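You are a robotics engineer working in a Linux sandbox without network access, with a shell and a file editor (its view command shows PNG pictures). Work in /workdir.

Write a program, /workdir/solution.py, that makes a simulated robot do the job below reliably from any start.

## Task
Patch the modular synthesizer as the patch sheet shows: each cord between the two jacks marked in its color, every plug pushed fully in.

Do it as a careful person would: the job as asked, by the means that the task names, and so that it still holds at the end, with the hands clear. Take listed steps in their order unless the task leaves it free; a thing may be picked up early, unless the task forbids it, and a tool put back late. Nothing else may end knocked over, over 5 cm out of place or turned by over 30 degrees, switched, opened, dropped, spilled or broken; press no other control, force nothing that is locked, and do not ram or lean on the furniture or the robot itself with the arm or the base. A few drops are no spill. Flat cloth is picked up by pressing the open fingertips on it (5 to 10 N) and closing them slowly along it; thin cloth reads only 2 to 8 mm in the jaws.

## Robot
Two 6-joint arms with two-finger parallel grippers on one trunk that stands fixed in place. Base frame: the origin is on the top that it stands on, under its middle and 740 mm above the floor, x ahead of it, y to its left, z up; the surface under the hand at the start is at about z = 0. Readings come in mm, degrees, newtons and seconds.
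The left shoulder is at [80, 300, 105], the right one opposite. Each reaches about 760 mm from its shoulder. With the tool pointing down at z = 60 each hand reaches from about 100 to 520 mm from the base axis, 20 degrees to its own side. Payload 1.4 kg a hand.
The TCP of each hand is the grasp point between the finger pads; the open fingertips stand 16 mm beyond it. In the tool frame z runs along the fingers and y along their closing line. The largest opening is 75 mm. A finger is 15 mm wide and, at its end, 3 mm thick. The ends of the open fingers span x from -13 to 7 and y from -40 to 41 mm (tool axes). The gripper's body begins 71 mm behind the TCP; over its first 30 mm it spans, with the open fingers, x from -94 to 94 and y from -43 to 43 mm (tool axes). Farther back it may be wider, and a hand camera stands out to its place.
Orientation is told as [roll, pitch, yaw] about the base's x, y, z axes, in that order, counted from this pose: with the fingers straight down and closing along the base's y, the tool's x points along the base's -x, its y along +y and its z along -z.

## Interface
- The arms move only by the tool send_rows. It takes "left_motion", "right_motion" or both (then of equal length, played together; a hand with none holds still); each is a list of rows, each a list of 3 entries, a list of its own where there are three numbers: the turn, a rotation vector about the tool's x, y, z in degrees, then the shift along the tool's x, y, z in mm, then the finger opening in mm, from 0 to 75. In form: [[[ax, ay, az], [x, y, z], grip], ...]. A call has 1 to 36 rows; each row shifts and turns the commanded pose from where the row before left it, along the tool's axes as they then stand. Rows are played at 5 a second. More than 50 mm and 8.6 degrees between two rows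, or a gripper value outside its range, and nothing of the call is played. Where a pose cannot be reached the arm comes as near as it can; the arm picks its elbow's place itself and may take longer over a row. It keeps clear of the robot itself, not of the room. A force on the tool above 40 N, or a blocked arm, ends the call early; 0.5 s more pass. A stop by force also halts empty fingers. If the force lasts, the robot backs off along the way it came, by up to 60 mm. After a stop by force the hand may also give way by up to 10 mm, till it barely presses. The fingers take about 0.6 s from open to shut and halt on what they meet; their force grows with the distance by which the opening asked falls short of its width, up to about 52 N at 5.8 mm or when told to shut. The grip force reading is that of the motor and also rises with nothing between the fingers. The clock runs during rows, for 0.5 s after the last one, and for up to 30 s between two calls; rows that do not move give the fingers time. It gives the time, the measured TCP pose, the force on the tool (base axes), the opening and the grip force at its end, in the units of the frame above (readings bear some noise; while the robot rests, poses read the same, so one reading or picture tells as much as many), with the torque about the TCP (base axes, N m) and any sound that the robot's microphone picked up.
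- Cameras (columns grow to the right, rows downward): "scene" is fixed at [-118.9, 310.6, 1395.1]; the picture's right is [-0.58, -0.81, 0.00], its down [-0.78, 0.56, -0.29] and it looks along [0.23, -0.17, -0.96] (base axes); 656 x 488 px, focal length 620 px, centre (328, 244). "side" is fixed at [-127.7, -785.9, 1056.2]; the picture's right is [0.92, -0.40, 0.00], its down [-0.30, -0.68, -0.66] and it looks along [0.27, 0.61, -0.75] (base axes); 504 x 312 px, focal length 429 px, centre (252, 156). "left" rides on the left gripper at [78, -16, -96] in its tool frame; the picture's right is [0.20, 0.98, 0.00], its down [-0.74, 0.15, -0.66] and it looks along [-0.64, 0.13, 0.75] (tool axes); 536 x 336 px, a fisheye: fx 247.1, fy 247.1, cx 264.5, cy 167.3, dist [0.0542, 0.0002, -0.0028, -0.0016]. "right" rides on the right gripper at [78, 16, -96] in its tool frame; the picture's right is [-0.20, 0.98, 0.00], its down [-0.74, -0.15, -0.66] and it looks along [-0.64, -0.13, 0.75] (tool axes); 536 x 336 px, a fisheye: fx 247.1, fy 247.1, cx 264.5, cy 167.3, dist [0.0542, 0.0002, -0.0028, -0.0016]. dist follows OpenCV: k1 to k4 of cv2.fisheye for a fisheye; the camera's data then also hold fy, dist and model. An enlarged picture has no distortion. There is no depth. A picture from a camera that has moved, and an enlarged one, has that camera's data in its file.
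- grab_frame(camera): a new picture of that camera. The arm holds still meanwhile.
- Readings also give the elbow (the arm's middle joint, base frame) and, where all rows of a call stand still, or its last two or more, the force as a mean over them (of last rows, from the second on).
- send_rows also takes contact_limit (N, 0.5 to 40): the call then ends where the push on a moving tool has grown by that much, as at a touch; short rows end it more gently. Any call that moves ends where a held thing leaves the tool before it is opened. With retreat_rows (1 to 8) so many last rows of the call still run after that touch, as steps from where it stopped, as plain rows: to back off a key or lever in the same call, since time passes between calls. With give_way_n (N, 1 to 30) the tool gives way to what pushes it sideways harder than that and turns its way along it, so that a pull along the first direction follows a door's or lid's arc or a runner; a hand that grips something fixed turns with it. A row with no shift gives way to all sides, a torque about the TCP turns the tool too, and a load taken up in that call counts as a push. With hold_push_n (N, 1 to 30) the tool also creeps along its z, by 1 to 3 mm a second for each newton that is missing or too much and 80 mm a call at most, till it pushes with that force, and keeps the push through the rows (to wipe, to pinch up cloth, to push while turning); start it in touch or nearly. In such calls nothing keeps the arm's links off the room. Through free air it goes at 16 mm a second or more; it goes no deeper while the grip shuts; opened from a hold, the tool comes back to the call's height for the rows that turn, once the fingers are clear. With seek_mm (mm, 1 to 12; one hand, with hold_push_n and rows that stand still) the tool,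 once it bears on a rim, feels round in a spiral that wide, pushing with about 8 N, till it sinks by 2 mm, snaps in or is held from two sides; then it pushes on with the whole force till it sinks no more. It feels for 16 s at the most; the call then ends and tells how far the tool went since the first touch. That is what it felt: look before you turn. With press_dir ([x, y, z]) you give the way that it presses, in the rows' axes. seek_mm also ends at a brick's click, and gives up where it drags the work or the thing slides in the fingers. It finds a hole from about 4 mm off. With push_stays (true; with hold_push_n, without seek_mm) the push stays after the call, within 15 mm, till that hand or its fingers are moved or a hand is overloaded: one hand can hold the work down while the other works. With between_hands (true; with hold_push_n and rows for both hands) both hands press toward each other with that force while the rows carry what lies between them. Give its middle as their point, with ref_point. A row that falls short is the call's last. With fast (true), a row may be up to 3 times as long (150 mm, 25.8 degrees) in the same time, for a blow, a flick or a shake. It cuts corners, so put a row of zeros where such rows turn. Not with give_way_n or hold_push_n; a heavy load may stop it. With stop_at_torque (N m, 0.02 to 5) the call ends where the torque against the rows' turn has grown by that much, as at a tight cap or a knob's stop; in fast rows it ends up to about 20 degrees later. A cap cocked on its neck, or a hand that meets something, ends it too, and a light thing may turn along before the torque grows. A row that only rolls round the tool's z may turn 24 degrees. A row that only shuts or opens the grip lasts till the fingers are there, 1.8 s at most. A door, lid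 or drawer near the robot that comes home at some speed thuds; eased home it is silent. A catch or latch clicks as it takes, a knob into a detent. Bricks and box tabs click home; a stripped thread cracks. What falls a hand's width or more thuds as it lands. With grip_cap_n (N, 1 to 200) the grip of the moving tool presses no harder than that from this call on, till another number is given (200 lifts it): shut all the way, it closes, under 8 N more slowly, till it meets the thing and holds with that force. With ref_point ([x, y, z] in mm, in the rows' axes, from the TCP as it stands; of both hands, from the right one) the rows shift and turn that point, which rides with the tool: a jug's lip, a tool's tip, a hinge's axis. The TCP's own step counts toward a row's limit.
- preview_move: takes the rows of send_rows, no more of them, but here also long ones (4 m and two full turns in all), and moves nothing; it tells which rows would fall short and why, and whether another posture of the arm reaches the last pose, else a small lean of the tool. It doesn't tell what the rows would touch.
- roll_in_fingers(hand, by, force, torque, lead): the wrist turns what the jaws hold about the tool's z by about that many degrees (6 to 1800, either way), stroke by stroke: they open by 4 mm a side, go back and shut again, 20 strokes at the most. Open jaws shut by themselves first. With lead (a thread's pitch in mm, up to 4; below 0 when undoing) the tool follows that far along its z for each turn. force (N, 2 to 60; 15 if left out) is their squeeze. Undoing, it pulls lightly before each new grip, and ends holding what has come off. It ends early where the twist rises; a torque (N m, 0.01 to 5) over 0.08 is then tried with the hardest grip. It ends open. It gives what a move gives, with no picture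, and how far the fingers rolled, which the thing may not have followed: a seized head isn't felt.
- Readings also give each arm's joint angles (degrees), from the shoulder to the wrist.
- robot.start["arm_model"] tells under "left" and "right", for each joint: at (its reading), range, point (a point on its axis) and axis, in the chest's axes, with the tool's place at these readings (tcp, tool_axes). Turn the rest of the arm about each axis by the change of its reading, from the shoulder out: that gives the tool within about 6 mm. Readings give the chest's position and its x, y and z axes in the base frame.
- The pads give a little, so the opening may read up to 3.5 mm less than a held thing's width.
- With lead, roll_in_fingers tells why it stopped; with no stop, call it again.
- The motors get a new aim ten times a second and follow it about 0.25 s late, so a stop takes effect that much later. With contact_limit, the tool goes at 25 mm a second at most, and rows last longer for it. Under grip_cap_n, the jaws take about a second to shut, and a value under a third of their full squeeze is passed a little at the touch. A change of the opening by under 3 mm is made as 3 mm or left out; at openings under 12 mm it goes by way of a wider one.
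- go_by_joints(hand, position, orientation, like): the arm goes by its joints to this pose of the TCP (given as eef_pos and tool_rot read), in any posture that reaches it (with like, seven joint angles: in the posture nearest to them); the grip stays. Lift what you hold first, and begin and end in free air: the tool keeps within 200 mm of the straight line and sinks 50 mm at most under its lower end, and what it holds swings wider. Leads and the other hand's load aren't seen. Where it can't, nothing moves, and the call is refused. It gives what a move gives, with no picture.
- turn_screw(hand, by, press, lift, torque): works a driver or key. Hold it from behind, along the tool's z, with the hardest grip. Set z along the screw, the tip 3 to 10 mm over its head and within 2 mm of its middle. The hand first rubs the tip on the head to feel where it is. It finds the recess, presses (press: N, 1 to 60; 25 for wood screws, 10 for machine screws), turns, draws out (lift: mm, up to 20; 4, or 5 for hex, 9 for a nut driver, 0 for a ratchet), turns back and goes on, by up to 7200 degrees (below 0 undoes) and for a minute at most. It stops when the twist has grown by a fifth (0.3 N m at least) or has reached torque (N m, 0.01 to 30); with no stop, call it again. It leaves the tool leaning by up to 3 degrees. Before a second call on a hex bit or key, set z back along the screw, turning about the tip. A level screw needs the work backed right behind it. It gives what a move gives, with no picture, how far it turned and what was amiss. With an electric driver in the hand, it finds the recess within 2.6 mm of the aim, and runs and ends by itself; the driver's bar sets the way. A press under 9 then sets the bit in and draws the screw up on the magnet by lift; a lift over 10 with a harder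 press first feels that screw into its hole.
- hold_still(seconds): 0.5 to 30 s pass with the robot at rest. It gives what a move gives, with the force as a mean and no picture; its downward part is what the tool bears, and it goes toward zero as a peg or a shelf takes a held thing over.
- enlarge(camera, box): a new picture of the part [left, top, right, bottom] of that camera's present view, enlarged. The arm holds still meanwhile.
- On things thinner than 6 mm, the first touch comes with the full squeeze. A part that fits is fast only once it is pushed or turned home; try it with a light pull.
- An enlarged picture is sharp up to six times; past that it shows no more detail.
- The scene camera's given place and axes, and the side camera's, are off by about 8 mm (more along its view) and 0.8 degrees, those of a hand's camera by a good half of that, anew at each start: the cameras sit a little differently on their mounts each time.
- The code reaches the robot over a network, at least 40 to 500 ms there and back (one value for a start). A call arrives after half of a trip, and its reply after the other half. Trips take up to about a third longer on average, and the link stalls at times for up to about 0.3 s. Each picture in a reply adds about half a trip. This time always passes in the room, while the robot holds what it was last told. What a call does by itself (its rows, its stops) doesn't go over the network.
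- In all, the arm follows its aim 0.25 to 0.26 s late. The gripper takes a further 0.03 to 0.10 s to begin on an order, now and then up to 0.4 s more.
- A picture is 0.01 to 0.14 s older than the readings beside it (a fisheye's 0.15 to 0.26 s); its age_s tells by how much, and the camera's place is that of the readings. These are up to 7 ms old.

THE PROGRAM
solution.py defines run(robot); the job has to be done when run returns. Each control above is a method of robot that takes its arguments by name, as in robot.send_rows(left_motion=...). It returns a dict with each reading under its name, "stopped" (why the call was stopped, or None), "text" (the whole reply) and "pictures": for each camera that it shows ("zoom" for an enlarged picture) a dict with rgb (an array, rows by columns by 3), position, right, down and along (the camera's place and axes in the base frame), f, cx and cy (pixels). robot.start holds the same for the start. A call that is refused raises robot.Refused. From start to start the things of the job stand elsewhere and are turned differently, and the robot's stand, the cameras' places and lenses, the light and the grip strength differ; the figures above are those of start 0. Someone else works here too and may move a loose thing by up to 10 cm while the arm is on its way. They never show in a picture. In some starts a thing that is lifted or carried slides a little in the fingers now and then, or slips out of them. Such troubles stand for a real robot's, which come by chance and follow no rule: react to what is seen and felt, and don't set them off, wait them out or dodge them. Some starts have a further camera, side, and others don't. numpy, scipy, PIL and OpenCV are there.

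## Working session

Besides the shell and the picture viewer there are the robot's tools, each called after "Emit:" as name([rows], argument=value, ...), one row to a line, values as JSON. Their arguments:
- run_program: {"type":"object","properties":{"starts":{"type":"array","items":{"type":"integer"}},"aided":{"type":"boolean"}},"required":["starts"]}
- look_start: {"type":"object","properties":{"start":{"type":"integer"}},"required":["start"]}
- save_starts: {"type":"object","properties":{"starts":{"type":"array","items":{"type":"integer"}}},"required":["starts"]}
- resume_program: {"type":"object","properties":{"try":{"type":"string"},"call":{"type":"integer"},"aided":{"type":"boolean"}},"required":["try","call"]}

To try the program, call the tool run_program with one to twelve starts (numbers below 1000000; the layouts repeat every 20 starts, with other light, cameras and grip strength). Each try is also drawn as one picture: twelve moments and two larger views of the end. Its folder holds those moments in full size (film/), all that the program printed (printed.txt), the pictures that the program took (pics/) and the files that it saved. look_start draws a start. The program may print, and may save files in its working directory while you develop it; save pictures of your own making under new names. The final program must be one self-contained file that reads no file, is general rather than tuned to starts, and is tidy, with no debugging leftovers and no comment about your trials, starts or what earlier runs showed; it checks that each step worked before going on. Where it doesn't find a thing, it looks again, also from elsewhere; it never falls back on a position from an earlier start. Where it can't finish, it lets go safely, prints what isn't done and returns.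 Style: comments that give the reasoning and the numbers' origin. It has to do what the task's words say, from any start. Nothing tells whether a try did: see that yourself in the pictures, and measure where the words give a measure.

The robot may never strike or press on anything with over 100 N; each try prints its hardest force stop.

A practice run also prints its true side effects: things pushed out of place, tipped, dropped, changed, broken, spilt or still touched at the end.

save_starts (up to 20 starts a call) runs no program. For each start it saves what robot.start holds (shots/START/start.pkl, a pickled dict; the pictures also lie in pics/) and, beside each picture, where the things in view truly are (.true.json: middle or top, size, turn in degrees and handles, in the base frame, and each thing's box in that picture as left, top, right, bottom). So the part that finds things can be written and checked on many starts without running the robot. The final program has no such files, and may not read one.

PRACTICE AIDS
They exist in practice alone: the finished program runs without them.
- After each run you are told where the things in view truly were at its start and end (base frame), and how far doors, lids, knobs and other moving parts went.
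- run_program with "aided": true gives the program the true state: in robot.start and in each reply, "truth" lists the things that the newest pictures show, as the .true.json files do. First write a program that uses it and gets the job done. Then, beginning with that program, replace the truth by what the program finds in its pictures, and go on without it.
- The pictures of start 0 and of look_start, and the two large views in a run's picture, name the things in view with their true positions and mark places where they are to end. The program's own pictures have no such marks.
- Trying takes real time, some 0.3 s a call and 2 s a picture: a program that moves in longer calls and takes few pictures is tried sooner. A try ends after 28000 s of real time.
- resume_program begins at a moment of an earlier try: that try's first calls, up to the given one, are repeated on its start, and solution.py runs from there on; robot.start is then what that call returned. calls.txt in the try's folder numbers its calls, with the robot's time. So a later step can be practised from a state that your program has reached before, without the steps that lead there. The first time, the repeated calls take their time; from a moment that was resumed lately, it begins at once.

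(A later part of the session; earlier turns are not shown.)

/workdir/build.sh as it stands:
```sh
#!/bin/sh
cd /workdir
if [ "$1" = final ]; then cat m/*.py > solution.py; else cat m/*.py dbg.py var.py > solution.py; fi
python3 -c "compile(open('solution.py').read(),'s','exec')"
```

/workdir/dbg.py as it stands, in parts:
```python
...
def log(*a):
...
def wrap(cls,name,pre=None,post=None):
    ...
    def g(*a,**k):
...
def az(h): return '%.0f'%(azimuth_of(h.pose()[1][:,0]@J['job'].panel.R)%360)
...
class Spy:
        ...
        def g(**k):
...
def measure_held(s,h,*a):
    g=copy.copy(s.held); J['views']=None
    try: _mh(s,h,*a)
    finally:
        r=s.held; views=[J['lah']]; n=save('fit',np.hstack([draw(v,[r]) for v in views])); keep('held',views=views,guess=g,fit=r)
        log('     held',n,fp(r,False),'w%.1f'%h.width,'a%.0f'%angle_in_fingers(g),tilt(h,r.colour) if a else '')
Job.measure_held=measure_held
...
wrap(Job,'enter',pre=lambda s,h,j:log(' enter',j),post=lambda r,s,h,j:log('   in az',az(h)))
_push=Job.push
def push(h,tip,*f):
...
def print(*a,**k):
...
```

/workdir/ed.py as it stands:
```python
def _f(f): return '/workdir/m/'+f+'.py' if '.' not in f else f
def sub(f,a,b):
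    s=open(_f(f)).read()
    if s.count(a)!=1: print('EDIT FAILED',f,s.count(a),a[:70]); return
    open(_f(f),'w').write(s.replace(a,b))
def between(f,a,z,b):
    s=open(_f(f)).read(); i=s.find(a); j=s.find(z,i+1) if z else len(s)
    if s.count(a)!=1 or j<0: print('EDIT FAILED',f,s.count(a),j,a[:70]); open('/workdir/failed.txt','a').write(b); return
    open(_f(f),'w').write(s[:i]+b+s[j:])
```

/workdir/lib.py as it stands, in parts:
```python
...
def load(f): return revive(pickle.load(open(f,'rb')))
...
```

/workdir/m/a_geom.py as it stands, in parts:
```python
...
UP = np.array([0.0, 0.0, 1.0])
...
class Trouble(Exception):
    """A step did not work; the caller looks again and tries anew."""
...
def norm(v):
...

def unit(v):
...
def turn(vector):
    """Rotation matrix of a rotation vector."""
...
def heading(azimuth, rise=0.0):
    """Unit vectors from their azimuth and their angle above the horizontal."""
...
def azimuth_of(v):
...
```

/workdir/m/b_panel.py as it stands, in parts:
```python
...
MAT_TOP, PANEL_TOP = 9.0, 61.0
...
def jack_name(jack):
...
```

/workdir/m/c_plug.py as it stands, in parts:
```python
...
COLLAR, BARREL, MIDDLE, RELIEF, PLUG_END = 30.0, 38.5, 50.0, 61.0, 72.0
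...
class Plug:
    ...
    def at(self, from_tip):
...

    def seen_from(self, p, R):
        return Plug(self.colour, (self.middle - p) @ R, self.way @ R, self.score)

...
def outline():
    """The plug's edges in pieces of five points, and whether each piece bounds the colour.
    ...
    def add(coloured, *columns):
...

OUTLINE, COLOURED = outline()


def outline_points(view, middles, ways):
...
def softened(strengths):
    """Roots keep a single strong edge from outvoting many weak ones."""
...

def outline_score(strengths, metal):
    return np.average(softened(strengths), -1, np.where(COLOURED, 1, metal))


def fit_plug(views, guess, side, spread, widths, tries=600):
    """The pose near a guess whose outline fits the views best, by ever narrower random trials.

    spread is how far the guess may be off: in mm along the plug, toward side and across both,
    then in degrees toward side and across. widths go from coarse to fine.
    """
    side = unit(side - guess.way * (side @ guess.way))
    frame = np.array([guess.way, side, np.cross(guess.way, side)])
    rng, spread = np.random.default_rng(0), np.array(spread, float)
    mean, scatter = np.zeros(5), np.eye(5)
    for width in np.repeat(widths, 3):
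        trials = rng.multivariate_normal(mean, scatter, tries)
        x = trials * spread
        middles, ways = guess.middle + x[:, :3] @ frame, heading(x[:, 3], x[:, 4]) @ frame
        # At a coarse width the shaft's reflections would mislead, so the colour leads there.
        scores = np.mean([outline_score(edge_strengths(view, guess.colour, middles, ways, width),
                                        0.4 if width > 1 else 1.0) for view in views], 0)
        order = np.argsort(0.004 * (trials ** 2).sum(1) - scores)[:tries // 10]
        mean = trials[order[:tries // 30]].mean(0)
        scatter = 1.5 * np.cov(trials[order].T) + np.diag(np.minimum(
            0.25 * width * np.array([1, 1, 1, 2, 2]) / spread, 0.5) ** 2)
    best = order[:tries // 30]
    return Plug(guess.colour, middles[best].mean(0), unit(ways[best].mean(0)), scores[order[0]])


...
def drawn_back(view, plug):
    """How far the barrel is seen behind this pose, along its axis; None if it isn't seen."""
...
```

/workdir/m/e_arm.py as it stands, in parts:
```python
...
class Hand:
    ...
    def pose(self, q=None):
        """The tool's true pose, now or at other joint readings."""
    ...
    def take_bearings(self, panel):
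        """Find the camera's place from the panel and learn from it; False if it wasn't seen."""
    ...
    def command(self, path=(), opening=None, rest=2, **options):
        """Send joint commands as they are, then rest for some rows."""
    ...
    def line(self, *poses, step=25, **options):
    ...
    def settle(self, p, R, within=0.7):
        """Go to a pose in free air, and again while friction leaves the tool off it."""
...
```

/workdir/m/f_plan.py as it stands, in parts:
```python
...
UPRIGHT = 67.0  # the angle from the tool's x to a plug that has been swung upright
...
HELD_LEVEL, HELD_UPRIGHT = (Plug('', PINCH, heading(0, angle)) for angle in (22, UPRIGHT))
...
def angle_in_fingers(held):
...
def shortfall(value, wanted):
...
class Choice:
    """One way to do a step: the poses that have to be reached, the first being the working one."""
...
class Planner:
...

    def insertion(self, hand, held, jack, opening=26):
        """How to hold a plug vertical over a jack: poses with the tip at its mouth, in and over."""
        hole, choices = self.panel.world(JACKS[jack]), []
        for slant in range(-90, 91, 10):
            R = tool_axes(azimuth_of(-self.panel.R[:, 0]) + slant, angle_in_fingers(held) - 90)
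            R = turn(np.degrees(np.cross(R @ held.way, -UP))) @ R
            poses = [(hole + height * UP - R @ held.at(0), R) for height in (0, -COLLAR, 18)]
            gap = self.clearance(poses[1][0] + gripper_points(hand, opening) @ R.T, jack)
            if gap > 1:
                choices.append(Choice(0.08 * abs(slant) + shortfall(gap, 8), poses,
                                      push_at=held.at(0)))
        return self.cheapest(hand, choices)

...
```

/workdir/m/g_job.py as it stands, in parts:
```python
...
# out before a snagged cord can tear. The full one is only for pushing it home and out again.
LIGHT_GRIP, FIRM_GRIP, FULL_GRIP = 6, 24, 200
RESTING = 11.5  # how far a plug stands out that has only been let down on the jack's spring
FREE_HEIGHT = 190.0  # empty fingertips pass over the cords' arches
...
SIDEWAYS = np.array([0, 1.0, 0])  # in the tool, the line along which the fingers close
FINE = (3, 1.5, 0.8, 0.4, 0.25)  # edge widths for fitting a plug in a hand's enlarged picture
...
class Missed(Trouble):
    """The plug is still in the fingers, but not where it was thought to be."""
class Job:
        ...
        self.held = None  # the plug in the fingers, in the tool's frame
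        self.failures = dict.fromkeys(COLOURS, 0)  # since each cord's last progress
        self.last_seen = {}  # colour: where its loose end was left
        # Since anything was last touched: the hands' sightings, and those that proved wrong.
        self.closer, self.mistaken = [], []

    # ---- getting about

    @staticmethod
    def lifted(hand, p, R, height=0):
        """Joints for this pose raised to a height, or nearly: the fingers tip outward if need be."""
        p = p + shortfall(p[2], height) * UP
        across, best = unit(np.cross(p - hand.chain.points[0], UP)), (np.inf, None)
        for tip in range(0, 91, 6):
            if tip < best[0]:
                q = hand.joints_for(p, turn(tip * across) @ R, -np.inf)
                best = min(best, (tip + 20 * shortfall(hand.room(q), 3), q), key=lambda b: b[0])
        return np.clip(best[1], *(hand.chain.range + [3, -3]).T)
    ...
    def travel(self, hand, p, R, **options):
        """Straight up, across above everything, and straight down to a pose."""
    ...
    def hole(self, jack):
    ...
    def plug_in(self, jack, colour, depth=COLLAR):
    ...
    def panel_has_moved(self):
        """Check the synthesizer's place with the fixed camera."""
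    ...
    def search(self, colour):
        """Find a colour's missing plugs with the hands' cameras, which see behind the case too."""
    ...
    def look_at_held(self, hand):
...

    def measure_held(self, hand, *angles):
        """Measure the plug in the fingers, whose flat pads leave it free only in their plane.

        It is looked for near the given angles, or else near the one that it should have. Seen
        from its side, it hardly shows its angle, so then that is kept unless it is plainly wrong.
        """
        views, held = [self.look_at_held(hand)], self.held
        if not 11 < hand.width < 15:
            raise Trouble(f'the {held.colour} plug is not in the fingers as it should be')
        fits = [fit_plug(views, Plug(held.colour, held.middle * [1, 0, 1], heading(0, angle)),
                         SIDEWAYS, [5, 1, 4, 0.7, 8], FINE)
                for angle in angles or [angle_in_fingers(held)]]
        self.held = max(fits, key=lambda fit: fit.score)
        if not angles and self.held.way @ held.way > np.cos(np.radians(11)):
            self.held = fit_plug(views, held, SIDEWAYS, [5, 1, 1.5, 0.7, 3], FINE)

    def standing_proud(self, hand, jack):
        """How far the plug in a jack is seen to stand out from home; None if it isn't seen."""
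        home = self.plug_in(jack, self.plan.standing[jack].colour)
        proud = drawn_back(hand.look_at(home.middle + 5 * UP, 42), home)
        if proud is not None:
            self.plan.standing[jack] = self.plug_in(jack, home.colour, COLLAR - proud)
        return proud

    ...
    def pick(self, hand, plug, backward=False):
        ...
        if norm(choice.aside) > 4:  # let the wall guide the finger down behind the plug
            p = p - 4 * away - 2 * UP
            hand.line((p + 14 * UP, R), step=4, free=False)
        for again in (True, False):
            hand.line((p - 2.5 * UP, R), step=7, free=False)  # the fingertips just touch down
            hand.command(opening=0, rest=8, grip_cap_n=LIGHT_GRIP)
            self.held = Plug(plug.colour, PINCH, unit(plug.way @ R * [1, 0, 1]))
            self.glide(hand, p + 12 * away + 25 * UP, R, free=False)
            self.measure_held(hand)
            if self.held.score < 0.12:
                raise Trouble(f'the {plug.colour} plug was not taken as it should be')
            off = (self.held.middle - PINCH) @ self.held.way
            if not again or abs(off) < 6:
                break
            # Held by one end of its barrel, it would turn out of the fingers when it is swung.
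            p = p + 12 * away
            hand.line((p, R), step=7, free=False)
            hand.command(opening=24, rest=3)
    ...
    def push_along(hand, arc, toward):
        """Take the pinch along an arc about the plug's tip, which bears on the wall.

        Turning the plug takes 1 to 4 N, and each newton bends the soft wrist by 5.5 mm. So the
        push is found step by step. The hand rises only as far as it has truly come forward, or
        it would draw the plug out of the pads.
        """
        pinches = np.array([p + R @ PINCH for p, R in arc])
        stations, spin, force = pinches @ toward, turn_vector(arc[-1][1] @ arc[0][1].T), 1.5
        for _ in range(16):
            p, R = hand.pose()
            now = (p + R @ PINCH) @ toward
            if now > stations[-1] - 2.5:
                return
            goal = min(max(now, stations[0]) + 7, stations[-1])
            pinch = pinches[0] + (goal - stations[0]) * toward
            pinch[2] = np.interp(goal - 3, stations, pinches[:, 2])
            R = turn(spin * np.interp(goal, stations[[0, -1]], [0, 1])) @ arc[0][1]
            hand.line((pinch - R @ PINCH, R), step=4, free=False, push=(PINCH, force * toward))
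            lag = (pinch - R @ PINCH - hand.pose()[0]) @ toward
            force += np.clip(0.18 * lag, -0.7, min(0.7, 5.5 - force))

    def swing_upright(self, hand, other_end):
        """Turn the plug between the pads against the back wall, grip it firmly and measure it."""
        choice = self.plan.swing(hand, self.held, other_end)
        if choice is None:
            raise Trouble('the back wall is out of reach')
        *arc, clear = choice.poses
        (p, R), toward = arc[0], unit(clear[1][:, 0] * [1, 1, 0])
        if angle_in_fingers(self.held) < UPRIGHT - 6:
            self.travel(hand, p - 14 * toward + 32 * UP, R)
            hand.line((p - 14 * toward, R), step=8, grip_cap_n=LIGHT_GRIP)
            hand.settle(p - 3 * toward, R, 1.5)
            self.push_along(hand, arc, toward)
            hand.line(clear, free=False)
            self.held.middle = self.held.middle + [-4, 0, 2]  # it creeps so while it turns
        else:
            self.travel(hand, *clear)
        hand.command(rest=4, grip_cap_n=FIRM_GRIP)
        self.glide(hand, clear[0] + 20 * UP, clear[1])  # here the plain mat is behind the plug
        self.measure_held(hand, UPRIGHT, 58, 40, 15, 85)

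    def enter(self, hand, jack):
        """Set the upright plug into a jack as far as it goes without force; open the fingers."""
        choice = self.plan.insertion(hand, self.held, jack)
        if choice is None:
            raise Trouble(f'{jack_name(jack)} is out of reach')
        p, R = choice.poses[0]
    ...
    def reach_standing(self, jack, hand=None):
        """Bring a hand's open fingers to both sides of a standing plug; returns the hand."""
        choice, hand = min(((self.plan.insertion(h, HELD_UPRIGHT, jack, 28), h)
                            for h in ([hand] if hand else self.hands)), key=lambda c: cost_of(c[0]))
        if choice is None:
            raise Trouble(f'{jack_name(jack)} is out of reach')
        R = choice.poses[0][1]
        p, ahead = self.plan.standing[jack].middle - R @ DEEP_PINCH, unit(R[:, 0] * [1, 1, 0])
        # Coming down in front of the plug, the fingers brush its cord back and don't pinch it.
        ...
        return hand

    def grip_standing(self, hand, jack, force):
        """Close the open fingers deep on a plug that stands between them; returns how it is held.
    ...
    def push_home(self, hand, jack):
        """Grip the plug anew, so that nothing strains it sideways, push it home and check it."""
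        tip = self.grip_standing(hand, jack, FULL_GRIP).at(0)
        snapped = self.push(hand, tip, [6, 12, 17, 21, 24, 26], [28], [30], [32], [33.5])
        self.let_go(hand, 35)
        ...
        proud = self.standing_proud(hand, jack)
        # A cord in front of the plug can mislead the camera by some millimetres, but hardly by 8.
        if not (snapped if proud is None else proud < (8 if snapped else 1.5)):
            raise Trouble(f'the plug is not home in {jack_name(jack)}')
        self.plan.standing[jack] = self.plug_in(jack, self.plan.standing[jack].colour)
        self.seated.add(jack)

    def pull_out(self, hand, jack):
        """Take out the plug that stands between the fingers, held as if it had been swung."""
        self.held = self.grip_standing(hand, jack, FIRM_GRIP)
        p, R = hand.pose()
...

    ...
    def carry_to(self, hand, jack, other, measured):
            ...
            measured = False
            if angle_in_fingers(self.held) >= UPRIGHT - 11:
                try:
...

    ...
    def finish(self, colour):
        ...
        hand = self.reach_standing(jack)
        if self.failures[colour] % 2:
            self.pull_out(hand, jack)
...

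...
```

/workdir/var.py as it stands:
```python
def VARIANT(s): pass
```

View /workdir/v/a.png

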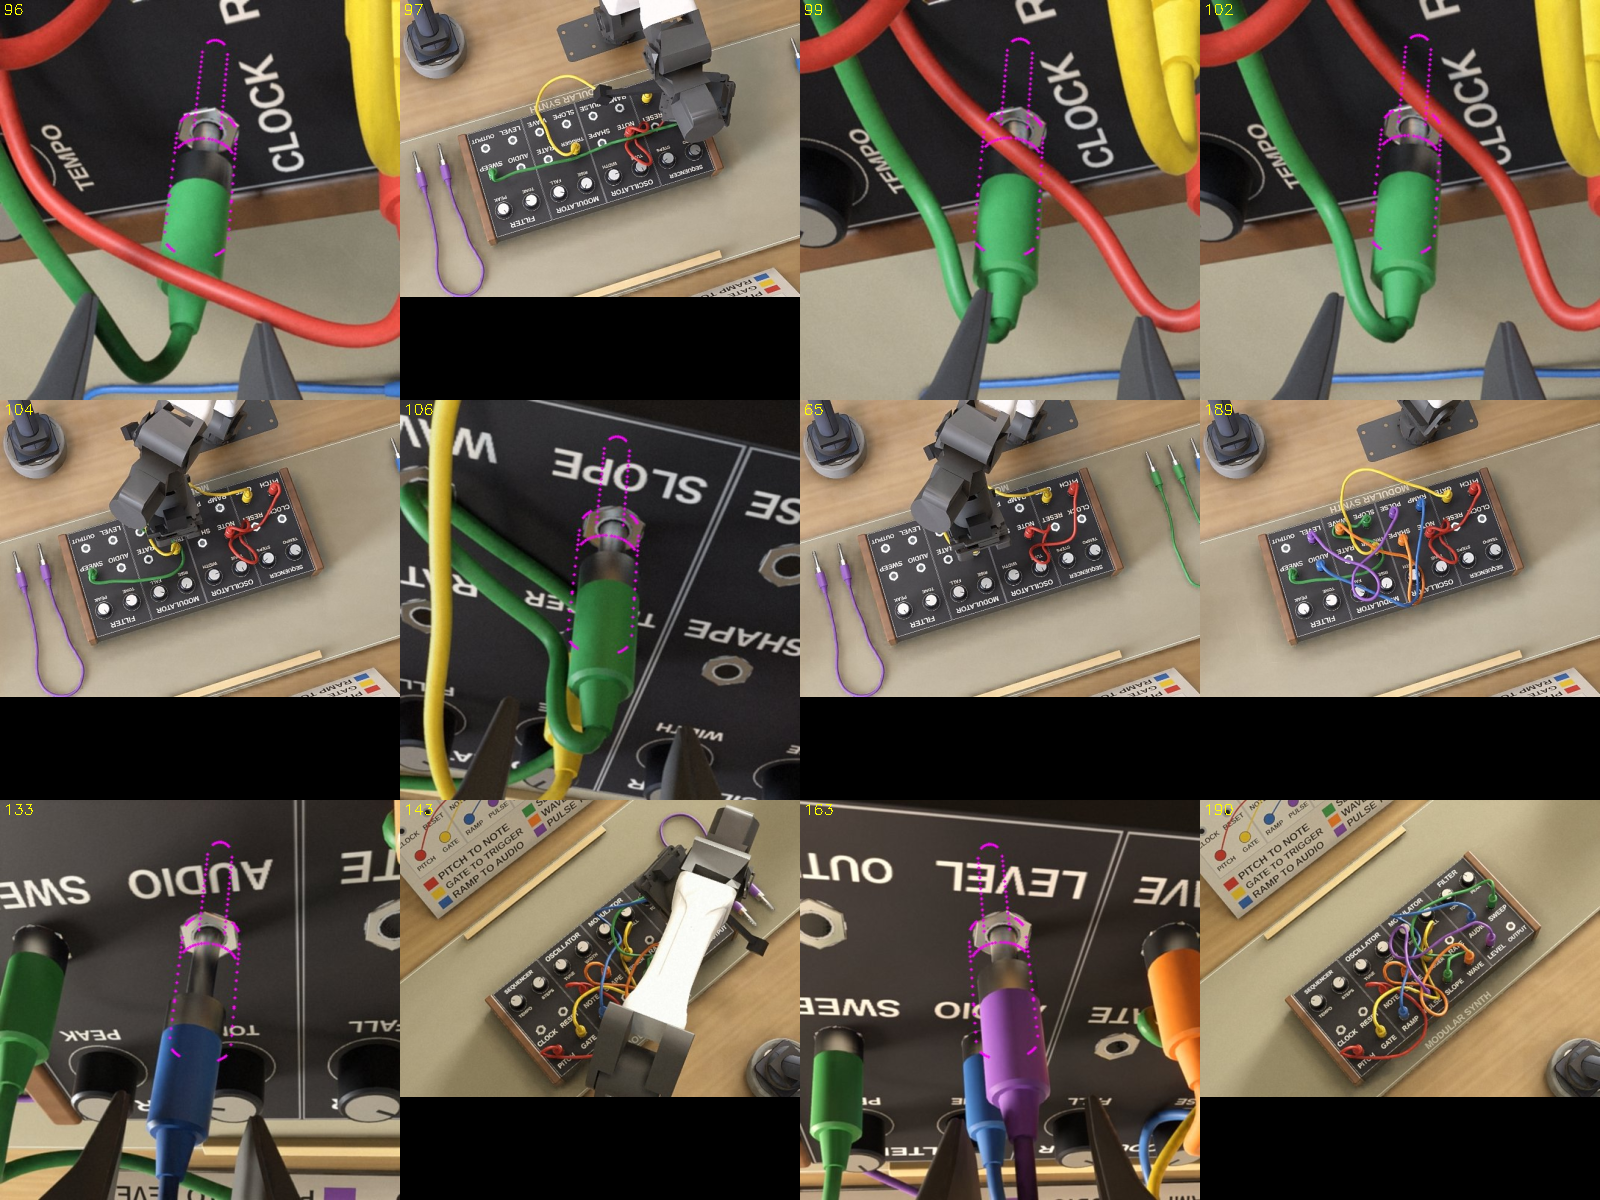

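```bash
cd /workdir; cat > e1.py <<'E'
from ed import *
sub('c_plug','''OUTLINE, COLOURED = outline()
''','''OUTLINE, COLOURED = outline()
FLANKS = COLOURED & (OUTLINE[::5, 6] == 0)  # the barrel's sides, which fingers on it partly hide
''')
sub('c_plug','''def outline_score(strengths, metal):
    return np.average(softened(strengths), -1, np.where(COLOURED, 1, metal))''','''def outline_score(strengths, metal, flanks=1.0):
    return np.average(softened(strengths), -1, np.select([FLANKS, COLOURED], [flanks, 1], metal))''')
sub('c_plug','def fit_plug(views, guess, side, spread, widths, tries=600):','def fit_plug(views, guess, side, spread, widths, tries=600, flanks=1.0):')
sub('c_plug',"0.4 if width > 1 else 1.0) for view in views], 0)","0.4 if width > 1 else 1.0, flanks) for view in views], 0)")
sub('c_plug','''    def seen_from(self, p, R):''','''    def moved_along_sight(self, eye, by):
        """The pose that looks the same from the eye, with the tip so much farther along its way."""
        sight = self.at(0) - eye
        tip, sight = sight * (1 + by / (sight @ self.way)), unit(self.at(BARREL) - eye)
        depth = np.sqrt(max(BARREL ** 2 - norm(np.cross(tip, sight)) ** 2, 0))
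        way = unit(tip - sight * (tip @ sight - depth))
        return Plug(self.colour, eye + tip - MIDDLE * way, way, self.score)

    def seen_from(self, p, R):''')
between('g_job','    def measure_held(self','    def standing_proud(','''    def measure_held(self, hand, likely, unlikely=()):
        """Measure the plug in the fingers, whose flat pads leave it free only in their plane.

        It is looked for near the given angles; at an unlikely one it has to fit clearly better.
        """
        views, held = [self.look_at_held(hand)], self.held
        if not 11 < hand.width < 15:
            raise Trouble(f'the {held.colour} plug is not in the fingers as it should be')
        fits = [(fit.score - 0.04 * (angle in unlikely), fit) for angle in (*likely, *unlikely)
                for fit in [fit_plug(
                    views, Plug(held.colour, held.middle * [1, 0, 1], heading(0, angle)), SIDEWAYS,
                    [5, 1, 3, 0.7, 5], FINE[1:], flanks=0)]]
        self.held = max(fits, key=lambda pair: pair[0])[1]

''')
sub('g_job',"""            self.measure_held(hand)
""","""            angle = angle_in_fingers(self.held)
            self.measure_held(hand, [angle], [angle - 20, angle + 20])
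""")
sub('g_job',"self.measure_held(hand, UPRIGHT, 58, 40, 15, 85)","self.measure_held(hand, [58, 68, 78], [0, 20, 40])")
sub('g_job',"if angle_in_fingers(self.held) < UPRIGHT - 6:","if angle_in_fingers(self.held) < FLATTEST:")
sub('g_job',"if angle_in_fingers(self.held) >= UPRIGHT - 11:","if angle_in_fingers(self.held) >= FLATTEST:")
sub('g_job',"RESTING = 11.5 ","FLATTEST = 50.0  # held flatter than this, a plug can't be stood upright by leaning the tool\nRESTING = 12.0 ")
sub('g_job',"LIGHT_GRIP, FIRM_GRIP, FULL_GRIP = 6, 24, 200","LIGHT_GRIP, FIRM_GRIP, FULL_GRIP = 6, 30, 200")
between('g_job','    def enter(self','    @staticmethod\n    def push(','''    def upright_at(self, hole, R):
        """The pose near R that holds the plug vertical with its tip at a point."""
        R = turn(np.degrees(np.cross(R @ self.held.way, -UP))) @ R
        return hole - R @ self.held.at(0), R

    @staticmethod
    def touch_down(hand, p, R):
        """Lower the tool through a pose, with about 8 N if it bears; returns how far below it got."""
        hand.settle(p + 5 * UP, R)
        hand.line((p - 15 * UP, R), step=5, free=False)
        return p[2] - hand.pose()[0][2]

    def enter(self, hand, jack):
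        """Set the upright plug into a jack as far as it goes without force; open the fingers."""
        choice = self.plan.insertion(hand, self.held, jack)
        if choice is None:
            raise Trouble(f'{jack_name(jack)} is out of reach')
        p, R = choice.poses[0]
        ahead, aside = unit(R[:, 0] * [1, 1, 0]), R[:, 1]
        self.travel(hand, p + 16 * UP, R)
        hand.command(rest=2, grip_cap_n=FULL_GRIP)
        if not hand.take_bearings(self.panel) and self.panel_has_moved():
            raise Missed('the synthesizer has moved')
        view = self.look_at_held(hand)
        slid = drawn_back(view, self.held) or 0
        if abs(slid) > 3:
            raise Missed('the plug has slid in the fingers')
        self.held.middle = self.held.at(MIDDLE + slid)
        # The camera judges poorly how far the tip is from it; a touch beside the jack tells.
        p, R = self.upright_at(self.hole(jack), R)
        higher = self.touch_down(hand, p + 13 * aside, R)
        hand.line((p + 13 * aside + (5 - higher) * UP, R), free=False)
        if abs(higher) > 7:
            raise Missed('the tip is not where it was seen')
        self.held = self.held.moved_along_sight(view.p, -higher)
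        p, R = self.upright_at(self.hole(jack), R)
        if self.plan.standing:
            # Sweep cords away from the jack with the shaft, or the collar would clamp them.
            circle = heading(azimuth_of(aside) + np.arange(0, 361, 45))
            hand.line(*[(p + 2.5 * UP + 17 * way, R) for way in circle], (p + 5 * UP, R), step=15,
                      free=False, rest=0)
        # The tip finds the hole from 2 to 3 mm off.
        for forth, across in ((0, 0), (-3, 0), (3, 0), (0, 3), (0, -3), (-6, 0), (6, 0)):
            place = p + forth * ahead + across * aside
            if self.touch_down(hand, place, R) > 3:
                break
            hand.line((place + 6 * UP, R), step=8, free=False)
        else:
            raise Missed(f'the plug did not find {jack_name(jack)}')
        depth = self.work_in(hand, self.held.at(0))
        if abs(COLLAR - RESTING - depth) > 2.5:  # it isn't on the jack's spring
            slid = drawn_back(self.look_at_held(hand), self.held) or 0
            if abs(slid) > 3 or depth < 12:
                raise Missed(f'the plug did not go into {jack_name(jack)}')
        self.plan.standing[jack] = self.plug_in(jack, self.held.colour, min(depth, COLLAR - RESTING))
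        self.held = None
        hand.command(opening=26, rest=4)

    def work_in(self, hand, tip):
        """Push a plug down on its jack's spring; returns how deep it is.

        Four degrees aslant it jams, so it is rocked until it slides: first against the way that
        its cord turns it in the fingers.
        """
        for tilt in (4, 4, -12, -4, 0):
            self.push(hand, tip, [4, 8, 11, 14])
            p, R = hand.pose()
            pivot, R = p + R @ tip, R @ turn(-tilt * SIDEWAYS)
            if pivot[2] < PANEL_TOP - 15 or not tilt:
                return PANEL_TOP - pivot[2]
            hand.line((pivot - R @ tip, R), step=0.8, free=False, push=(tip, -11 * UP))

''')
sub('g_job','''        tip = self.grip_standing(hand, jack, FULL_GRIP).at(0)
        snapped =''','''        colour = self.plan.standing[jack].colour
        tip = self.grip_standing(hand, jack, FULL_GRIP).at(0)
        if self.plan.standing[jack].at(0)[2] > PANEL_TOP - 15:
            self.work_in(hand, tip)
        snapped =''')
between('g_job',"        # A cord in front of the plug can mislead","        self.seated.add(jack)",'''        # A cord in front of the plug can mislead the camera by some millimetres, but hardly by 8.
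        # A plug that is home already can't snap again; that is believed only at a second push.
        if not (snapped if proud is None else proud < 8 and snapped
                or proud < 1 and self.failures[colour]):
            raise Trouble(f'the plug is not home in {jack_name(jack)}')
        self.plan.standing[jack] = self.plug_in(jack, colour)
''')
sub('g_job',"self.held = self.grip_standing(hand, jack, FIRM_GRIP)","self.held = self.grip_standing(hand, jack, FULL_GRIP)")
sub('g_job',"""free=False,
                      push=(self.held.at(0), force * UP),
                      grip_cap_n=FULL_GRIP if force > 8 else FIRM_GRIP)""","""free=False,
                      push=(self.held.at(0), force * UP))""")
sub('g_job',"if self.failures[colour] % 2:","if self.failures[colour] % 3 == 2:")
sub('g_job','''        """Bring a hand's open fingers to both sides of a standing plug; returns the hand."""
        choice, hand = min(((self.plan.insertion(h, HELD_UPRIGHT, jack, 28), h)
''','''        """Bring a hand's open fingers to both sides of a standing plug; returns the hand.

        After a failure it comes from another side, as a cord may hang where a finger went.
        """
        liked = (0, 60, -60, 30, -30)[self.failures[self.plan.standing[jack].colour] % 5]
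        choice, hand = min(((self.plan.insertion(h, HELD_UPRIGHT, jack, 28, liked), h)
''')
sub('f_plan',"def insertion(self, hand, held, jack, opening=26):","def insertion(self, hand, held, jack, opening=26, liked=0):")
sub('f_plan',"Choice(0.08 * abs(slant) + shortfall(gap, 8), poses,","Choice(0.08 * abs(slant - liked) + shortfall(gap, 8), poses,")
E
python3 e1.py; python3 - <<'E'
s=open('/workdir/dbg.py').read()
s=s.replace("tilt(h,r.colour) if a else ''","tilt(h,r.colour) if len(a[0])>1 else ''")
s=s.replace("_push=Job.push","""_td=Job.touch_down
def td(h,p,R):
    r=_td(h,p,R); log('   t%.1f'%r); return r
Job.touch_down=staticmethod(td)
wrap(Job,'grip_standing',pre=lambda s,h,j,f:J.__setitem__('gs',1))
wrap(Hand,'command',post=lambda r,h,*a,**k:k.get('opening')==0 and k.get('rest')==7 and not 11<h.width<14.5 and log('   grip w=%.1f az'%h.width,az(h)))
_push=Job.push""")
open('/workdir/dbg.py','w').write(s)
E
./build.sh; cat > t9.py <<'E'
from lib import *
eye=np.array([78,-16,-96.]); p=Plug('r',np.array([-11.,0,18]),heading(0,64))
for by in (0,-4.5,3):
    q=p.moved_along_sight(eye,by); print(q.middle,angle_in_fingers(q),q.way,(q.at(0)-p.at(0))@p.way)
for r in ('023_start22','023_start66'):
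  import re
  for l in open('runs/%s/log.txt'%r):
    m=re.search(r'held (\d+) ',l)
    if m and 'T[' not in l:
        k=load('runs/%s/k%03d_held.pkl'%(r,int(m[1]))); v,g,f0=k['views'],k['guess'],k['fit']; a=angle_in_fingers(g)
        fs=[fit_plug(v,Plug(g.colour,g.middle*[1,0,1],heading(0,an)),SIDEWAYS,[5,1,3,0.7,5],FINE[1:],flanks=0) for an in (a,a-20,a+20)]
        print(m[1],'%.0f'%a,'was %.0f'%angle_in_fingers(f0),f0.middle.round(),*['| %.0f %s %.2f'%(angle_in_fingers(f),f.middle.round(),f.score) for f in fs])
E
python3 t9.py
```

```text
[-11.  -0.  18.] 64.00000000000317 [0.4 0.  0.9] 1.1215224441256988e-14
[-5.4 -1.  10.4] 67.73017444800023 [0.4 0.  0.9] -4.4999999999999964
[-14.9   0.7  23.3] 61.25585274777922 [ 0.5 -0.   0.9] 3.0000000000000098
4 30 was 32 [-5. -0. 10.] | 32 [-5. -0. 10.] 0.25 | 26 [-3.  0.  8.] 0.25 | 41 [-5. -0.  9.] 0.22
17 27 was 31 [-5. -1.  8.] | 24 [-1.  0.  4.] 0.25 | 23 [-1.  0.  4.] 0.25 | 48 [-8. -0. 10.] 0.19
46 30 was 32 [-3.  0. 11.] | 32 [-3.  0. 11.] 0.29 | 26 [-2.  0. 10.] 0.28 | 40 [-3.  1.  9.] 0.27
53 25 was 21 [-4.  1.  8.] | 20 [-4.  1.  8.] 0.29 | 18 [-3.  1.  7.] 0.30 | 41 [-8.  1. 10.] 0.19
59 5 was 9 [-5.  1. 10.] | 10 [-6.  1. 11.] 0.22 | -9 [ 2. -0.  6.] 0.16 | 12 [-6.  1. 10.] 0.22
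85 31 was 31 [-4.  1.  9.] | 30 [-4.  1. 10.] 0.20 | 25 [-3.  0.  8.] 0.21 | 39 [-4.  1.  8.] 0.19
91 10 was 8 [-3.  1.  7.] | 8 [-3.  1.  7.] 0.22 | 6 [-3.  1.  6.] 0.20 | 23 [-6.  1.  6.] 0.16
112 30 was 30 [-6. -0. 10.] | 28 [-7. -0. 12.] 0.21 | 23 [-5.  0. 10.] 0.22 | 41 [-7. -0.  9.] 0.18
120 19 was 18 [-3. -0.  8.] | 18 [-3. -0.  8.] 0.23 | 16 [-3. -0.  8.] 0.23 | 41 [-9.  0. 11.] 0.16
134 29 was 31 [-5.  1.  9.] | 31 [-6.  1. 11.] 0.24 | 25 [-4.  0.  9.] 0.24 | 40 [-5.  1.  8.] 0.21
141 11 was 13 [-1.  1.  8.] | 10 [2. 1. 5.] 0.23 | -4 [-1.  1. 14.] 0.16 | 24 [-5.  0. 12.] 0.16
148 30 was 31 [-5. -1. 10.] | 32 [-5. -1. 11.] 0.29 | 25 [-3. -1.  9.] 0.28 | 40 [-4. -1.  8.] 0.26
167 -21 was -21 [-1.  1.  9.] | -21 [-2.  1.  9.] 0.21 | -27 [-0.  1. 10.] 0.20 | -20 [-2.  1. 10.] 0.21
174 -2 was -2 [-3.  1.  9.] | -2 [-4.  1. 10.] 0.22 | -21 [ 0.  1. 11.] 0.14 | 4 [-6.  1. 10.] 0.19
4 30 was 32 [-6. -1.  9.] | 30 [-7.  0. 11.] 0.26 | 24 [-5.  1.  9.] 0.27 | 41 [-6. -0.  8.] 0.22
15 -5 was -6 [-2.  0.  8.] | -6 [-1.  0.  8.] 0.26 | -14 [-0.  0. 10.] 0.24 | 5 [-4.  0.  8.] 0.22
27 26 was 26 [-5.  0. 10.] | 28 [-6.  1. 11.] 0.29 | 25 [-6.  0. 11.] 0.29 | 37 [-6.  1.  9.] 0.27
34 26 was 24 [-5.  1.  9.] | 26 [-10.   1.  16.] 0.31 | 17 [-6.  1. 12.] 0.28 | 37 [-9.  1. 12.] 0.26
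43 27 was 29 [-5.  1. 10.] | 28 [-6.  0. 12.] 0.25 | 27 [-6.  0. 11.] 0.24 | 37 [-6.  0.  9.] 0.21
52 -11 was -11 [ 0.  0. 11.] | -9 [-2.  1. 14.] 0.23 | -12 [-1.  1. 13.] 0.22 | -9 [-0.  0. 11.] 0.23
63 30 was 31 [-4.  1. 11.] | 31 [-5.  0. 11.] 0.22 | 25 [-3.  1. 10.] 0.23 | 41 [-4.  0.  9.] 0.20
74 -0 was -1 [-3.  0. 11.] | -0 [-3. -0. 12.] 0.22 | -2 [-3. -0. 11.] 0.22 | 6 [-3. -0.  9.] 0.20
91 29 was 33 [-5. -1.  9.] | 28 [-4.  0.  9.] 0.24 | 27 [-4.  0.  9.] 0.24 | 41 [-5.  0.  8.] 0.21
117 27 was 28 [-4.  1. 10.] | 26 [-5.  1. 11.] 0.24 | 25 [-5.  1. 11.] 0.24 | 36 [-5.  1.  9.] 0.21
124 38 was 25 [-2. -0. 15.] | 34 [-1. -0. 11.] 0.27 | 25 [-1.  1. 13.] 0.28 | 41 [-5.  1. 17.] 0.23
150 22 was 25 [-5. -1. 13.] | 25 [-6. -1. 15.] 0.29 | 16 [-1. -1. 10.] 0.17 | 41 [-6. -1. 12.] 0.22
168 13 was 14 [-1. -0. 11.] | 12 [-3. -0. 15.] 0.23 | 8 [-1. -0. 13.] 0.22 | 33 [-3. -0.  9.] 0.22
```

```bash
cd /workdir; cat > e1.py <<'E'
from ed import *
sub('g_job',"[5, 1, 3, 0.7, 5], FINE[1:]","[5, 1, 2, 0.7, 4], FINE[1:]")
sub('g_job',"[angle], [angle - 20, angle + 20]","[angle], [angle - 15, angle + 15]")
sub('g_job',"[58, 68, 78], [0, 20, 40]","[58, 67, 76], [0, 15, 30, 44]")
E
python3 e1.py; ./build.sh; free -m | head -2; du -sh runs | cut -f1; df -h /workdir | tail -1
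```

```text
               total        used        free      shared  buff/cache   available
Mem:            3984         361        3485          13         378        3623
4.1G
/dev/vda        252G  5.7G   76G   7% /
```

Emit:
run_program(starts=[303,308,311,315,317], aided=true)

```text
start 303: the program ran to its end; ended at 2403 s after 1307 calls; force stops 1, the hardest at 40 N; side effects: none; picture: runs/024_start303/film.png
truly, at the start (base frame, mm): red patch cord middle [384.0, -195.0, 12.0]; red patch plug middle [256.0, -175.0, 16.0], turned -90.0 degrees; red patch plug middle [256.0, -215.0, 16.0], turned -90.0 degrees; yellow patch cord middle [384.0, 375.0, 12.0]; yellow patch plug middle [256.0, 395.0, 16.0], turned -90.0 degrees; yellow patch plug middle [256.0, 355.0, 16.0], turned -90.0 degrees; blue patch cord middle [384.0, 535.0, 12.0]; blue patch plug middle [256.0, 555.0, 16.0], turned -90.0 degrees; blue patch plug middle [256.0, 515.0, 16.0], turned -90.0 degrees; green patch cord middle [384.0, 455.0, 12.0]; green patch plug middle [256.0, 475.0, 16.0], turned -90.0 degrees; green patch plug middle [256.0, 435.0, 16.0], turned -90.0 degrees; orange patch cord middle [384.0, -275.0, 12.0]; orange patch plug middle [256.0, -255.0, 16.0], turned -90.0 degrees; orange patch plug middle [256.0, -295.0, 16.0], turned -90.0 degrees; purple patch cord middle [384.0, -115.0, 12.0]
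truly, at the end (base frame, mm): red patch cord middle [276.0, 230.0, 91.0]; red patch plug middle [261.0, 284.0, 67.0], turned -48.0 degrees; red patch plug middle [307.0, 196.0, 67.0], turned 2.0 degrees; yellow patch cord middle [324.0, 137.0, 101.0]; yellow patch plug middle [306.0, 108.0, 67.0], turned -126.0 degrees; yellow patch plug middle [261.0, 240.0, 67.0], turned -65.0 degrees; blue patch cord middle [339.0, 105.0, 101.0]; blue patch plug middle [306.0, 20.0, 67.0], turned -129.0 degrees; blue patch plug middle [260.0, 196.0, 67.0], turned -106.0 degrees; green patch cord middle [350.0, 55.0, 102.0]; green patch plug middle [306.0, -24.0, 67.0], turned -132.0 degrees; green patch plug middle [260.0, 108.0, 67.0], turned -85.0 degrees; orange patch cord middle [338.0, 127.0, 99.0]; orange patch plug middle [260.0, 64.0, 67.0], turned -62.0 degrees; orange patch plug middle [306.0, 152.0, 67.0], turned -51.0 degrees; purple patch cord middle [321.0, 86.0, 129.0]

start 308: the program ran to its end; ended at 5370 s after 2599 calls; force stops 1, the hardest at 40 N; side effects: none; picture: runs/024_start308/film.png
truly, at the start (base frame, mm): red patch cord middle [383.0, -148.0, 12.0]; red patch plug middle [255.0, -126.0, 16.0], turned -91.0 degrees; red patch plug middle [254.0, -166.0, 16.0], turned -91.0 degrees; yellow patch cord middle [390.0, 422.0, 12.0]; yellow patch plug middle [262.0, 444.0, 16.0], turned -91.0 degrees; yellow patch plug middle [261.0, 404.0, 16.0], turned -91.0 degrees; blue patch cord middle [391.0, 582.0, 12.0]; blue patch plug middle [264.0, 604.0, 16.0], turned -91.0 degrees; blue patch plug middle [263.0, 564.0, 16.0], turned -91.0 degrees; green patch cord middle [390.0, 503.0, 12.0]; green patch plug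 middle [263.0, 524.0, 16.0], turned -91.0 degrees; green patch plug middle [262.0, 484.0, 16.0], turned -91.0 degrees; orange patch cord middle [382.0, -227.0, 12.0]; orange patch plug middle [254.0, -206.0, 16.0], turned -91.0 degrees; orange patch plug middle [253.0, -246.0, 16.0], turned -91.0 degrees; purple patch cord middle [384.0, -68.0, 12.0]
truly, at the end (base frame, mm): red patch cord middle [358.0, 303.0, 88.0]; red patch plug middle [264.0, 332.0, 67.0], turned -116.0 degrees; red patch plug middle [309.0, 244.0, 67.0], turned -2.0 degrees; yellow patch cord middle [324.0, 218.0, 105.0]; yellow patch plug middle [308.0, 156.0, 67.0], turned -162.0 degrees; yellow patch plug middle [264.0, 288.0, 67.0], turned 132.0 degrees; blue patch cord middle [334.0, 162.0, 97.0]; blue patch plug middle [307.0, 68.0, 67.0], turned -98.0 degrees; blue patch plug middle [263.0, 244.0, 67.0], turned -96.0 degrees; green patch cord middle [344.0, 90.0, 119.0]; green patch plug middle [306.0, 24.0, 67.0], turned -127.0 degrees; green patch plug middle [262.0, 156.0, 67.0], turned -72.0 degrees; orange patch cord middle [312.0, 166.0, 93.0]; orange patch plug middle [261.0, 112.0, 67.0], turned -108.0 degrees; orange patch plug middle [309.0, 200.0, 67.0], turned -50.0 degrees; purple patch cord middle [325.0, 140.0, 105.0]

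start 311: the program ran to its end; ended at 4161 s after 2601 calls; force stops 1, the hardest at 40 N; side effects: none; picture: runs/024_start311/film.png
truly, at the start (base frame, mm): red patch cord middle [384.0, -95.0, 12.0]; red patch plug middle [256.0, -75.0, 16.0], turned -90.0 degrees; red patch plug middle [256.0, -115.0, 16.0], turned -90.0 degrees; yellow patch cord middle [384.0, 475.0, 12.0]; yellow patch plug middle [256.0, 495.0, 16.0], turned -90.0 degrees; yellow patch plug middle [256.0, 455.0, 16.0], turned -90.0 degrees; blue patch cord middle [384.0, 635.0, 12.0]; blue patch plug middle [256.0, 655.0, 16.0], turned -90.0 degrees; blue patch plug middle [256.0, 615.0, 16.0], turned -90.0 degrees; green patch cord middle [384.0, 555.0, 12.0]; green patch plug middle [256.0, 575.0, 16.0], turned -90.0 degrees; green patch plug middle [256.0, 535.0, 16.0], turned -90.0 degrees; orange patch cord middle [384.0, -175.0, 12.0]; orange patch plug middle [256.0, -155.0, 16.0], turned -90.0 degrees; orange patch plug middle [256.0, -195.0, 16.0], turned -90.0 degrees; purple patch cord middle [384.0, -15.0, 12.0]
truly, at the end (base frame, mm): red patch cord middle [322.0, 365.0, 80.0]; red patch plug middle [307.0, 294.0, 67.0], turned -54.0 degrees; red patch plug middle [262.0, 383.0, 67.0], turned -96.0 degrees; yellow patch cord middle [335.0, 270.0, 103.0]; yellow patch plug middle [305.0, 206.0, 67.0], turned -123.0 degrees; yellow patch plug middle [262.0, 339.0, 67.0], turned -10.0 degrees; blue patch cord middle [345.0, 213.0, 113.0]; blue patch plug middle [304.0, 118.0, 67.0], turned 12.0 degrees; blue patch plug middle [261.0, 295.0, 67.0], turned -121.0 degrees; green patch cord middle [354.0, 150.0, 96.0]; green patch plug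 middle [303.0, 74.0, 67.0], turned -101.0 degrees; green patch plug middle [259.0, 207.0, 67.0], turned -65.0 degrees; orange patch cord middle [319.0, 243.0, 101.0]; orange patch plug middle [306.0, 250.0, 67.0], turned -179.0 degrees; orange patch plug middle [258.0, 163.0, 67.0], turned 114.0 degrees; purple patch cord middle [311.0, 184.0, 107.0]

start 315: the program ran to its end; ended at 6188 s after 3112 calls; force stops 7, the hardest at 44 N; side effects: none; picture: runs/024_start315/film.png
truly, at the start (base frame, mm): red patch cord middle [373.0, -97.0, 12.0]; red patch plug middle [245.0, -77.0, 16.0], turned -90.0 degrees; red patch plug middle [245.0, -117.0, 16.0], turned -90.0 degrees; yellow patch cord middle [371.0, 473.0, 12.0]; yellow patch plug middle [243.0, 493.0, 16.0], turned -90.0 degrees; yellow patch plug middle [243.0, 453.0, 16.0], turned -90.0 degrees; blue patch cord middle [370.0, 633.0, 12.0]; blue patch plug middle [242.0, 653.0, 16.0], turned -90.0 degrees; blue patch plug middle [242.0, 613.0, 16.0], turned -90.0 degrees; green patch cord middle [371.0, 553.0, 12.0]; green patch plug middle [242.0, 573.0, 16.0], turned -90.0 degrees; green patch plug middle [243.0, 533.0, 16.0], turned -90.0 degrees; orange patch cord middle [373.0, -177.0, 12.0]; orange patch plug middle [245.0, -157.0, 16.0], turned -90.0 degrees; orange patch plug middle [245.0, -197.0, 16.0], turned -90.0 degrees; purple patch cord middle [373.0, -17.0, 12.0]
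truly, at the end (base frame, mm): red patch cord middle [349.0, 586.0, 37.0]; red patch plug middle [331.0, 581.0, 27.0], turned 19.0 degrees; red patch plug middle [279.0, 514.0, 68.0], turned 89.0 degrees; yellow patch cord middle [330.0, 494.0, 75.0]; yellow patch plug middle [356.0, 481.0, 68.0], turned -39.0 degrees; yellow patch plug middle [302.0, 464.0, 69.0], turned 74.0 degrees; blue patch cord middle [419.0, 464.0, 49.0]; blue patch plug middle [419.0, 578.0, 16.0], turned -136.0 degrees; blue patch plug middle [371.0, 556.0, 32.0], turned 157.0 degrees; green patch cord middle [299.0, 325.0, 92.0]; green patch plug middle [271.0, 207.0, 67.0], turned -138.0 degrees; green patch plug middle [258.0, 346.0, 67.0], turned -96.0 degrees; orange patch cord middle [361.0, -197.0, 34.0]; orange patch plug middle [378.0, -94.0, 16.0], turned -147.0 degrees; orange patch plug middle [282.0, -111.0, 16.0], turned -102.0 degrees; purple patch cord middle [338.0, -90.0, 35.0]

start 317: the program ran to its end; ended at 2137 s after 1374 calls; force stops 0; side effects: none; picture: runs/024_start317/film.png
truly, at the start (base frame, mm): red patch cord middle [356.0, -251.0, 12.0]; red patch plug middle [228.0, -227.0, 16.0], turned -92.0 degrees; red patch plug middle [227.0, -267.0, 16.0], turned -92.0 degrees; yellow patch cord middle [373.0, 319.0, 12.0]; yellow patch plug middle [246.0, 343.0, 16.0], turned -92.0 degrees; yellow patch plug middle [244.0, 303.0, 16.0], turned -92.0 degrees; blue patch cord middle [378.0, 479.0, 12.0]; blue patch plug middle [251.0, 503.0, 16.0], turned -92.0 degrees; blue patch plug middle [249.0, 463.0, 16.0], turned -92.0 degrees; green patch cord middle [376.0, 399.0, 12.0]; green patch plug middle [248.0, 423.0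, 16.0], turned -92.0 degrees; green patch plug middle [247.0, 383.0, 16.0], turned -92.0 degrees; orange patch cord middle [353.0, -330.0, 12.0]; orange patch plug middle [226.0, -307.0, 16.0], turned -92.0 degrees; orange patch plug middle [224.0, -347.0, 16.0], turned -92.0 degrees; purple patch cord middle [358.0, -171.0, 12.0]
truly, at the end (base frame, mm): red patch cord middle [281.0, 189.0, 101.0]; red patch plug middle [247.0, 232.0, 67.0], turned -35.0 degrees; red patch plug middle [290.0, 143.0, 67.0], turned 26.0 degrees; yellow patch cord middle [316.0, 104.0, 105.0]; yellow patch plug middle [288.0, 55.0, 67.0], turned -129.0 degrees; yellow patch plug middle [246.0, 188.0, 67.0], turned -111.0 degrees; blue patch cord middle [325.0, 45.0, 111.0]; blue patch plug middle [285.0, -33.0, 67.0], turned -133.0 degrees; blue patch plug middle [244.0, 144.0, 67.0], turned -78.0 degrees; green patch cord middle [326.0, -11.0, 99.0]; green patch plug middle [284.0, -77.0, 67.0], turned -136.0 degrees; green patch plug middle [242.0, 56.0, 67.0], turned -98.0 degrees; orange patch cord middle [325.0, 50.0, 107.0]; orange patch plug middle [241.0, 12.0, 67.0], turned -96.0 degrees; orange patch plug middle [289.0, 99.0, 67.0], turned -71.0 degrees; purple patch cord middle [301.0, 36.0, 125.0]
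```

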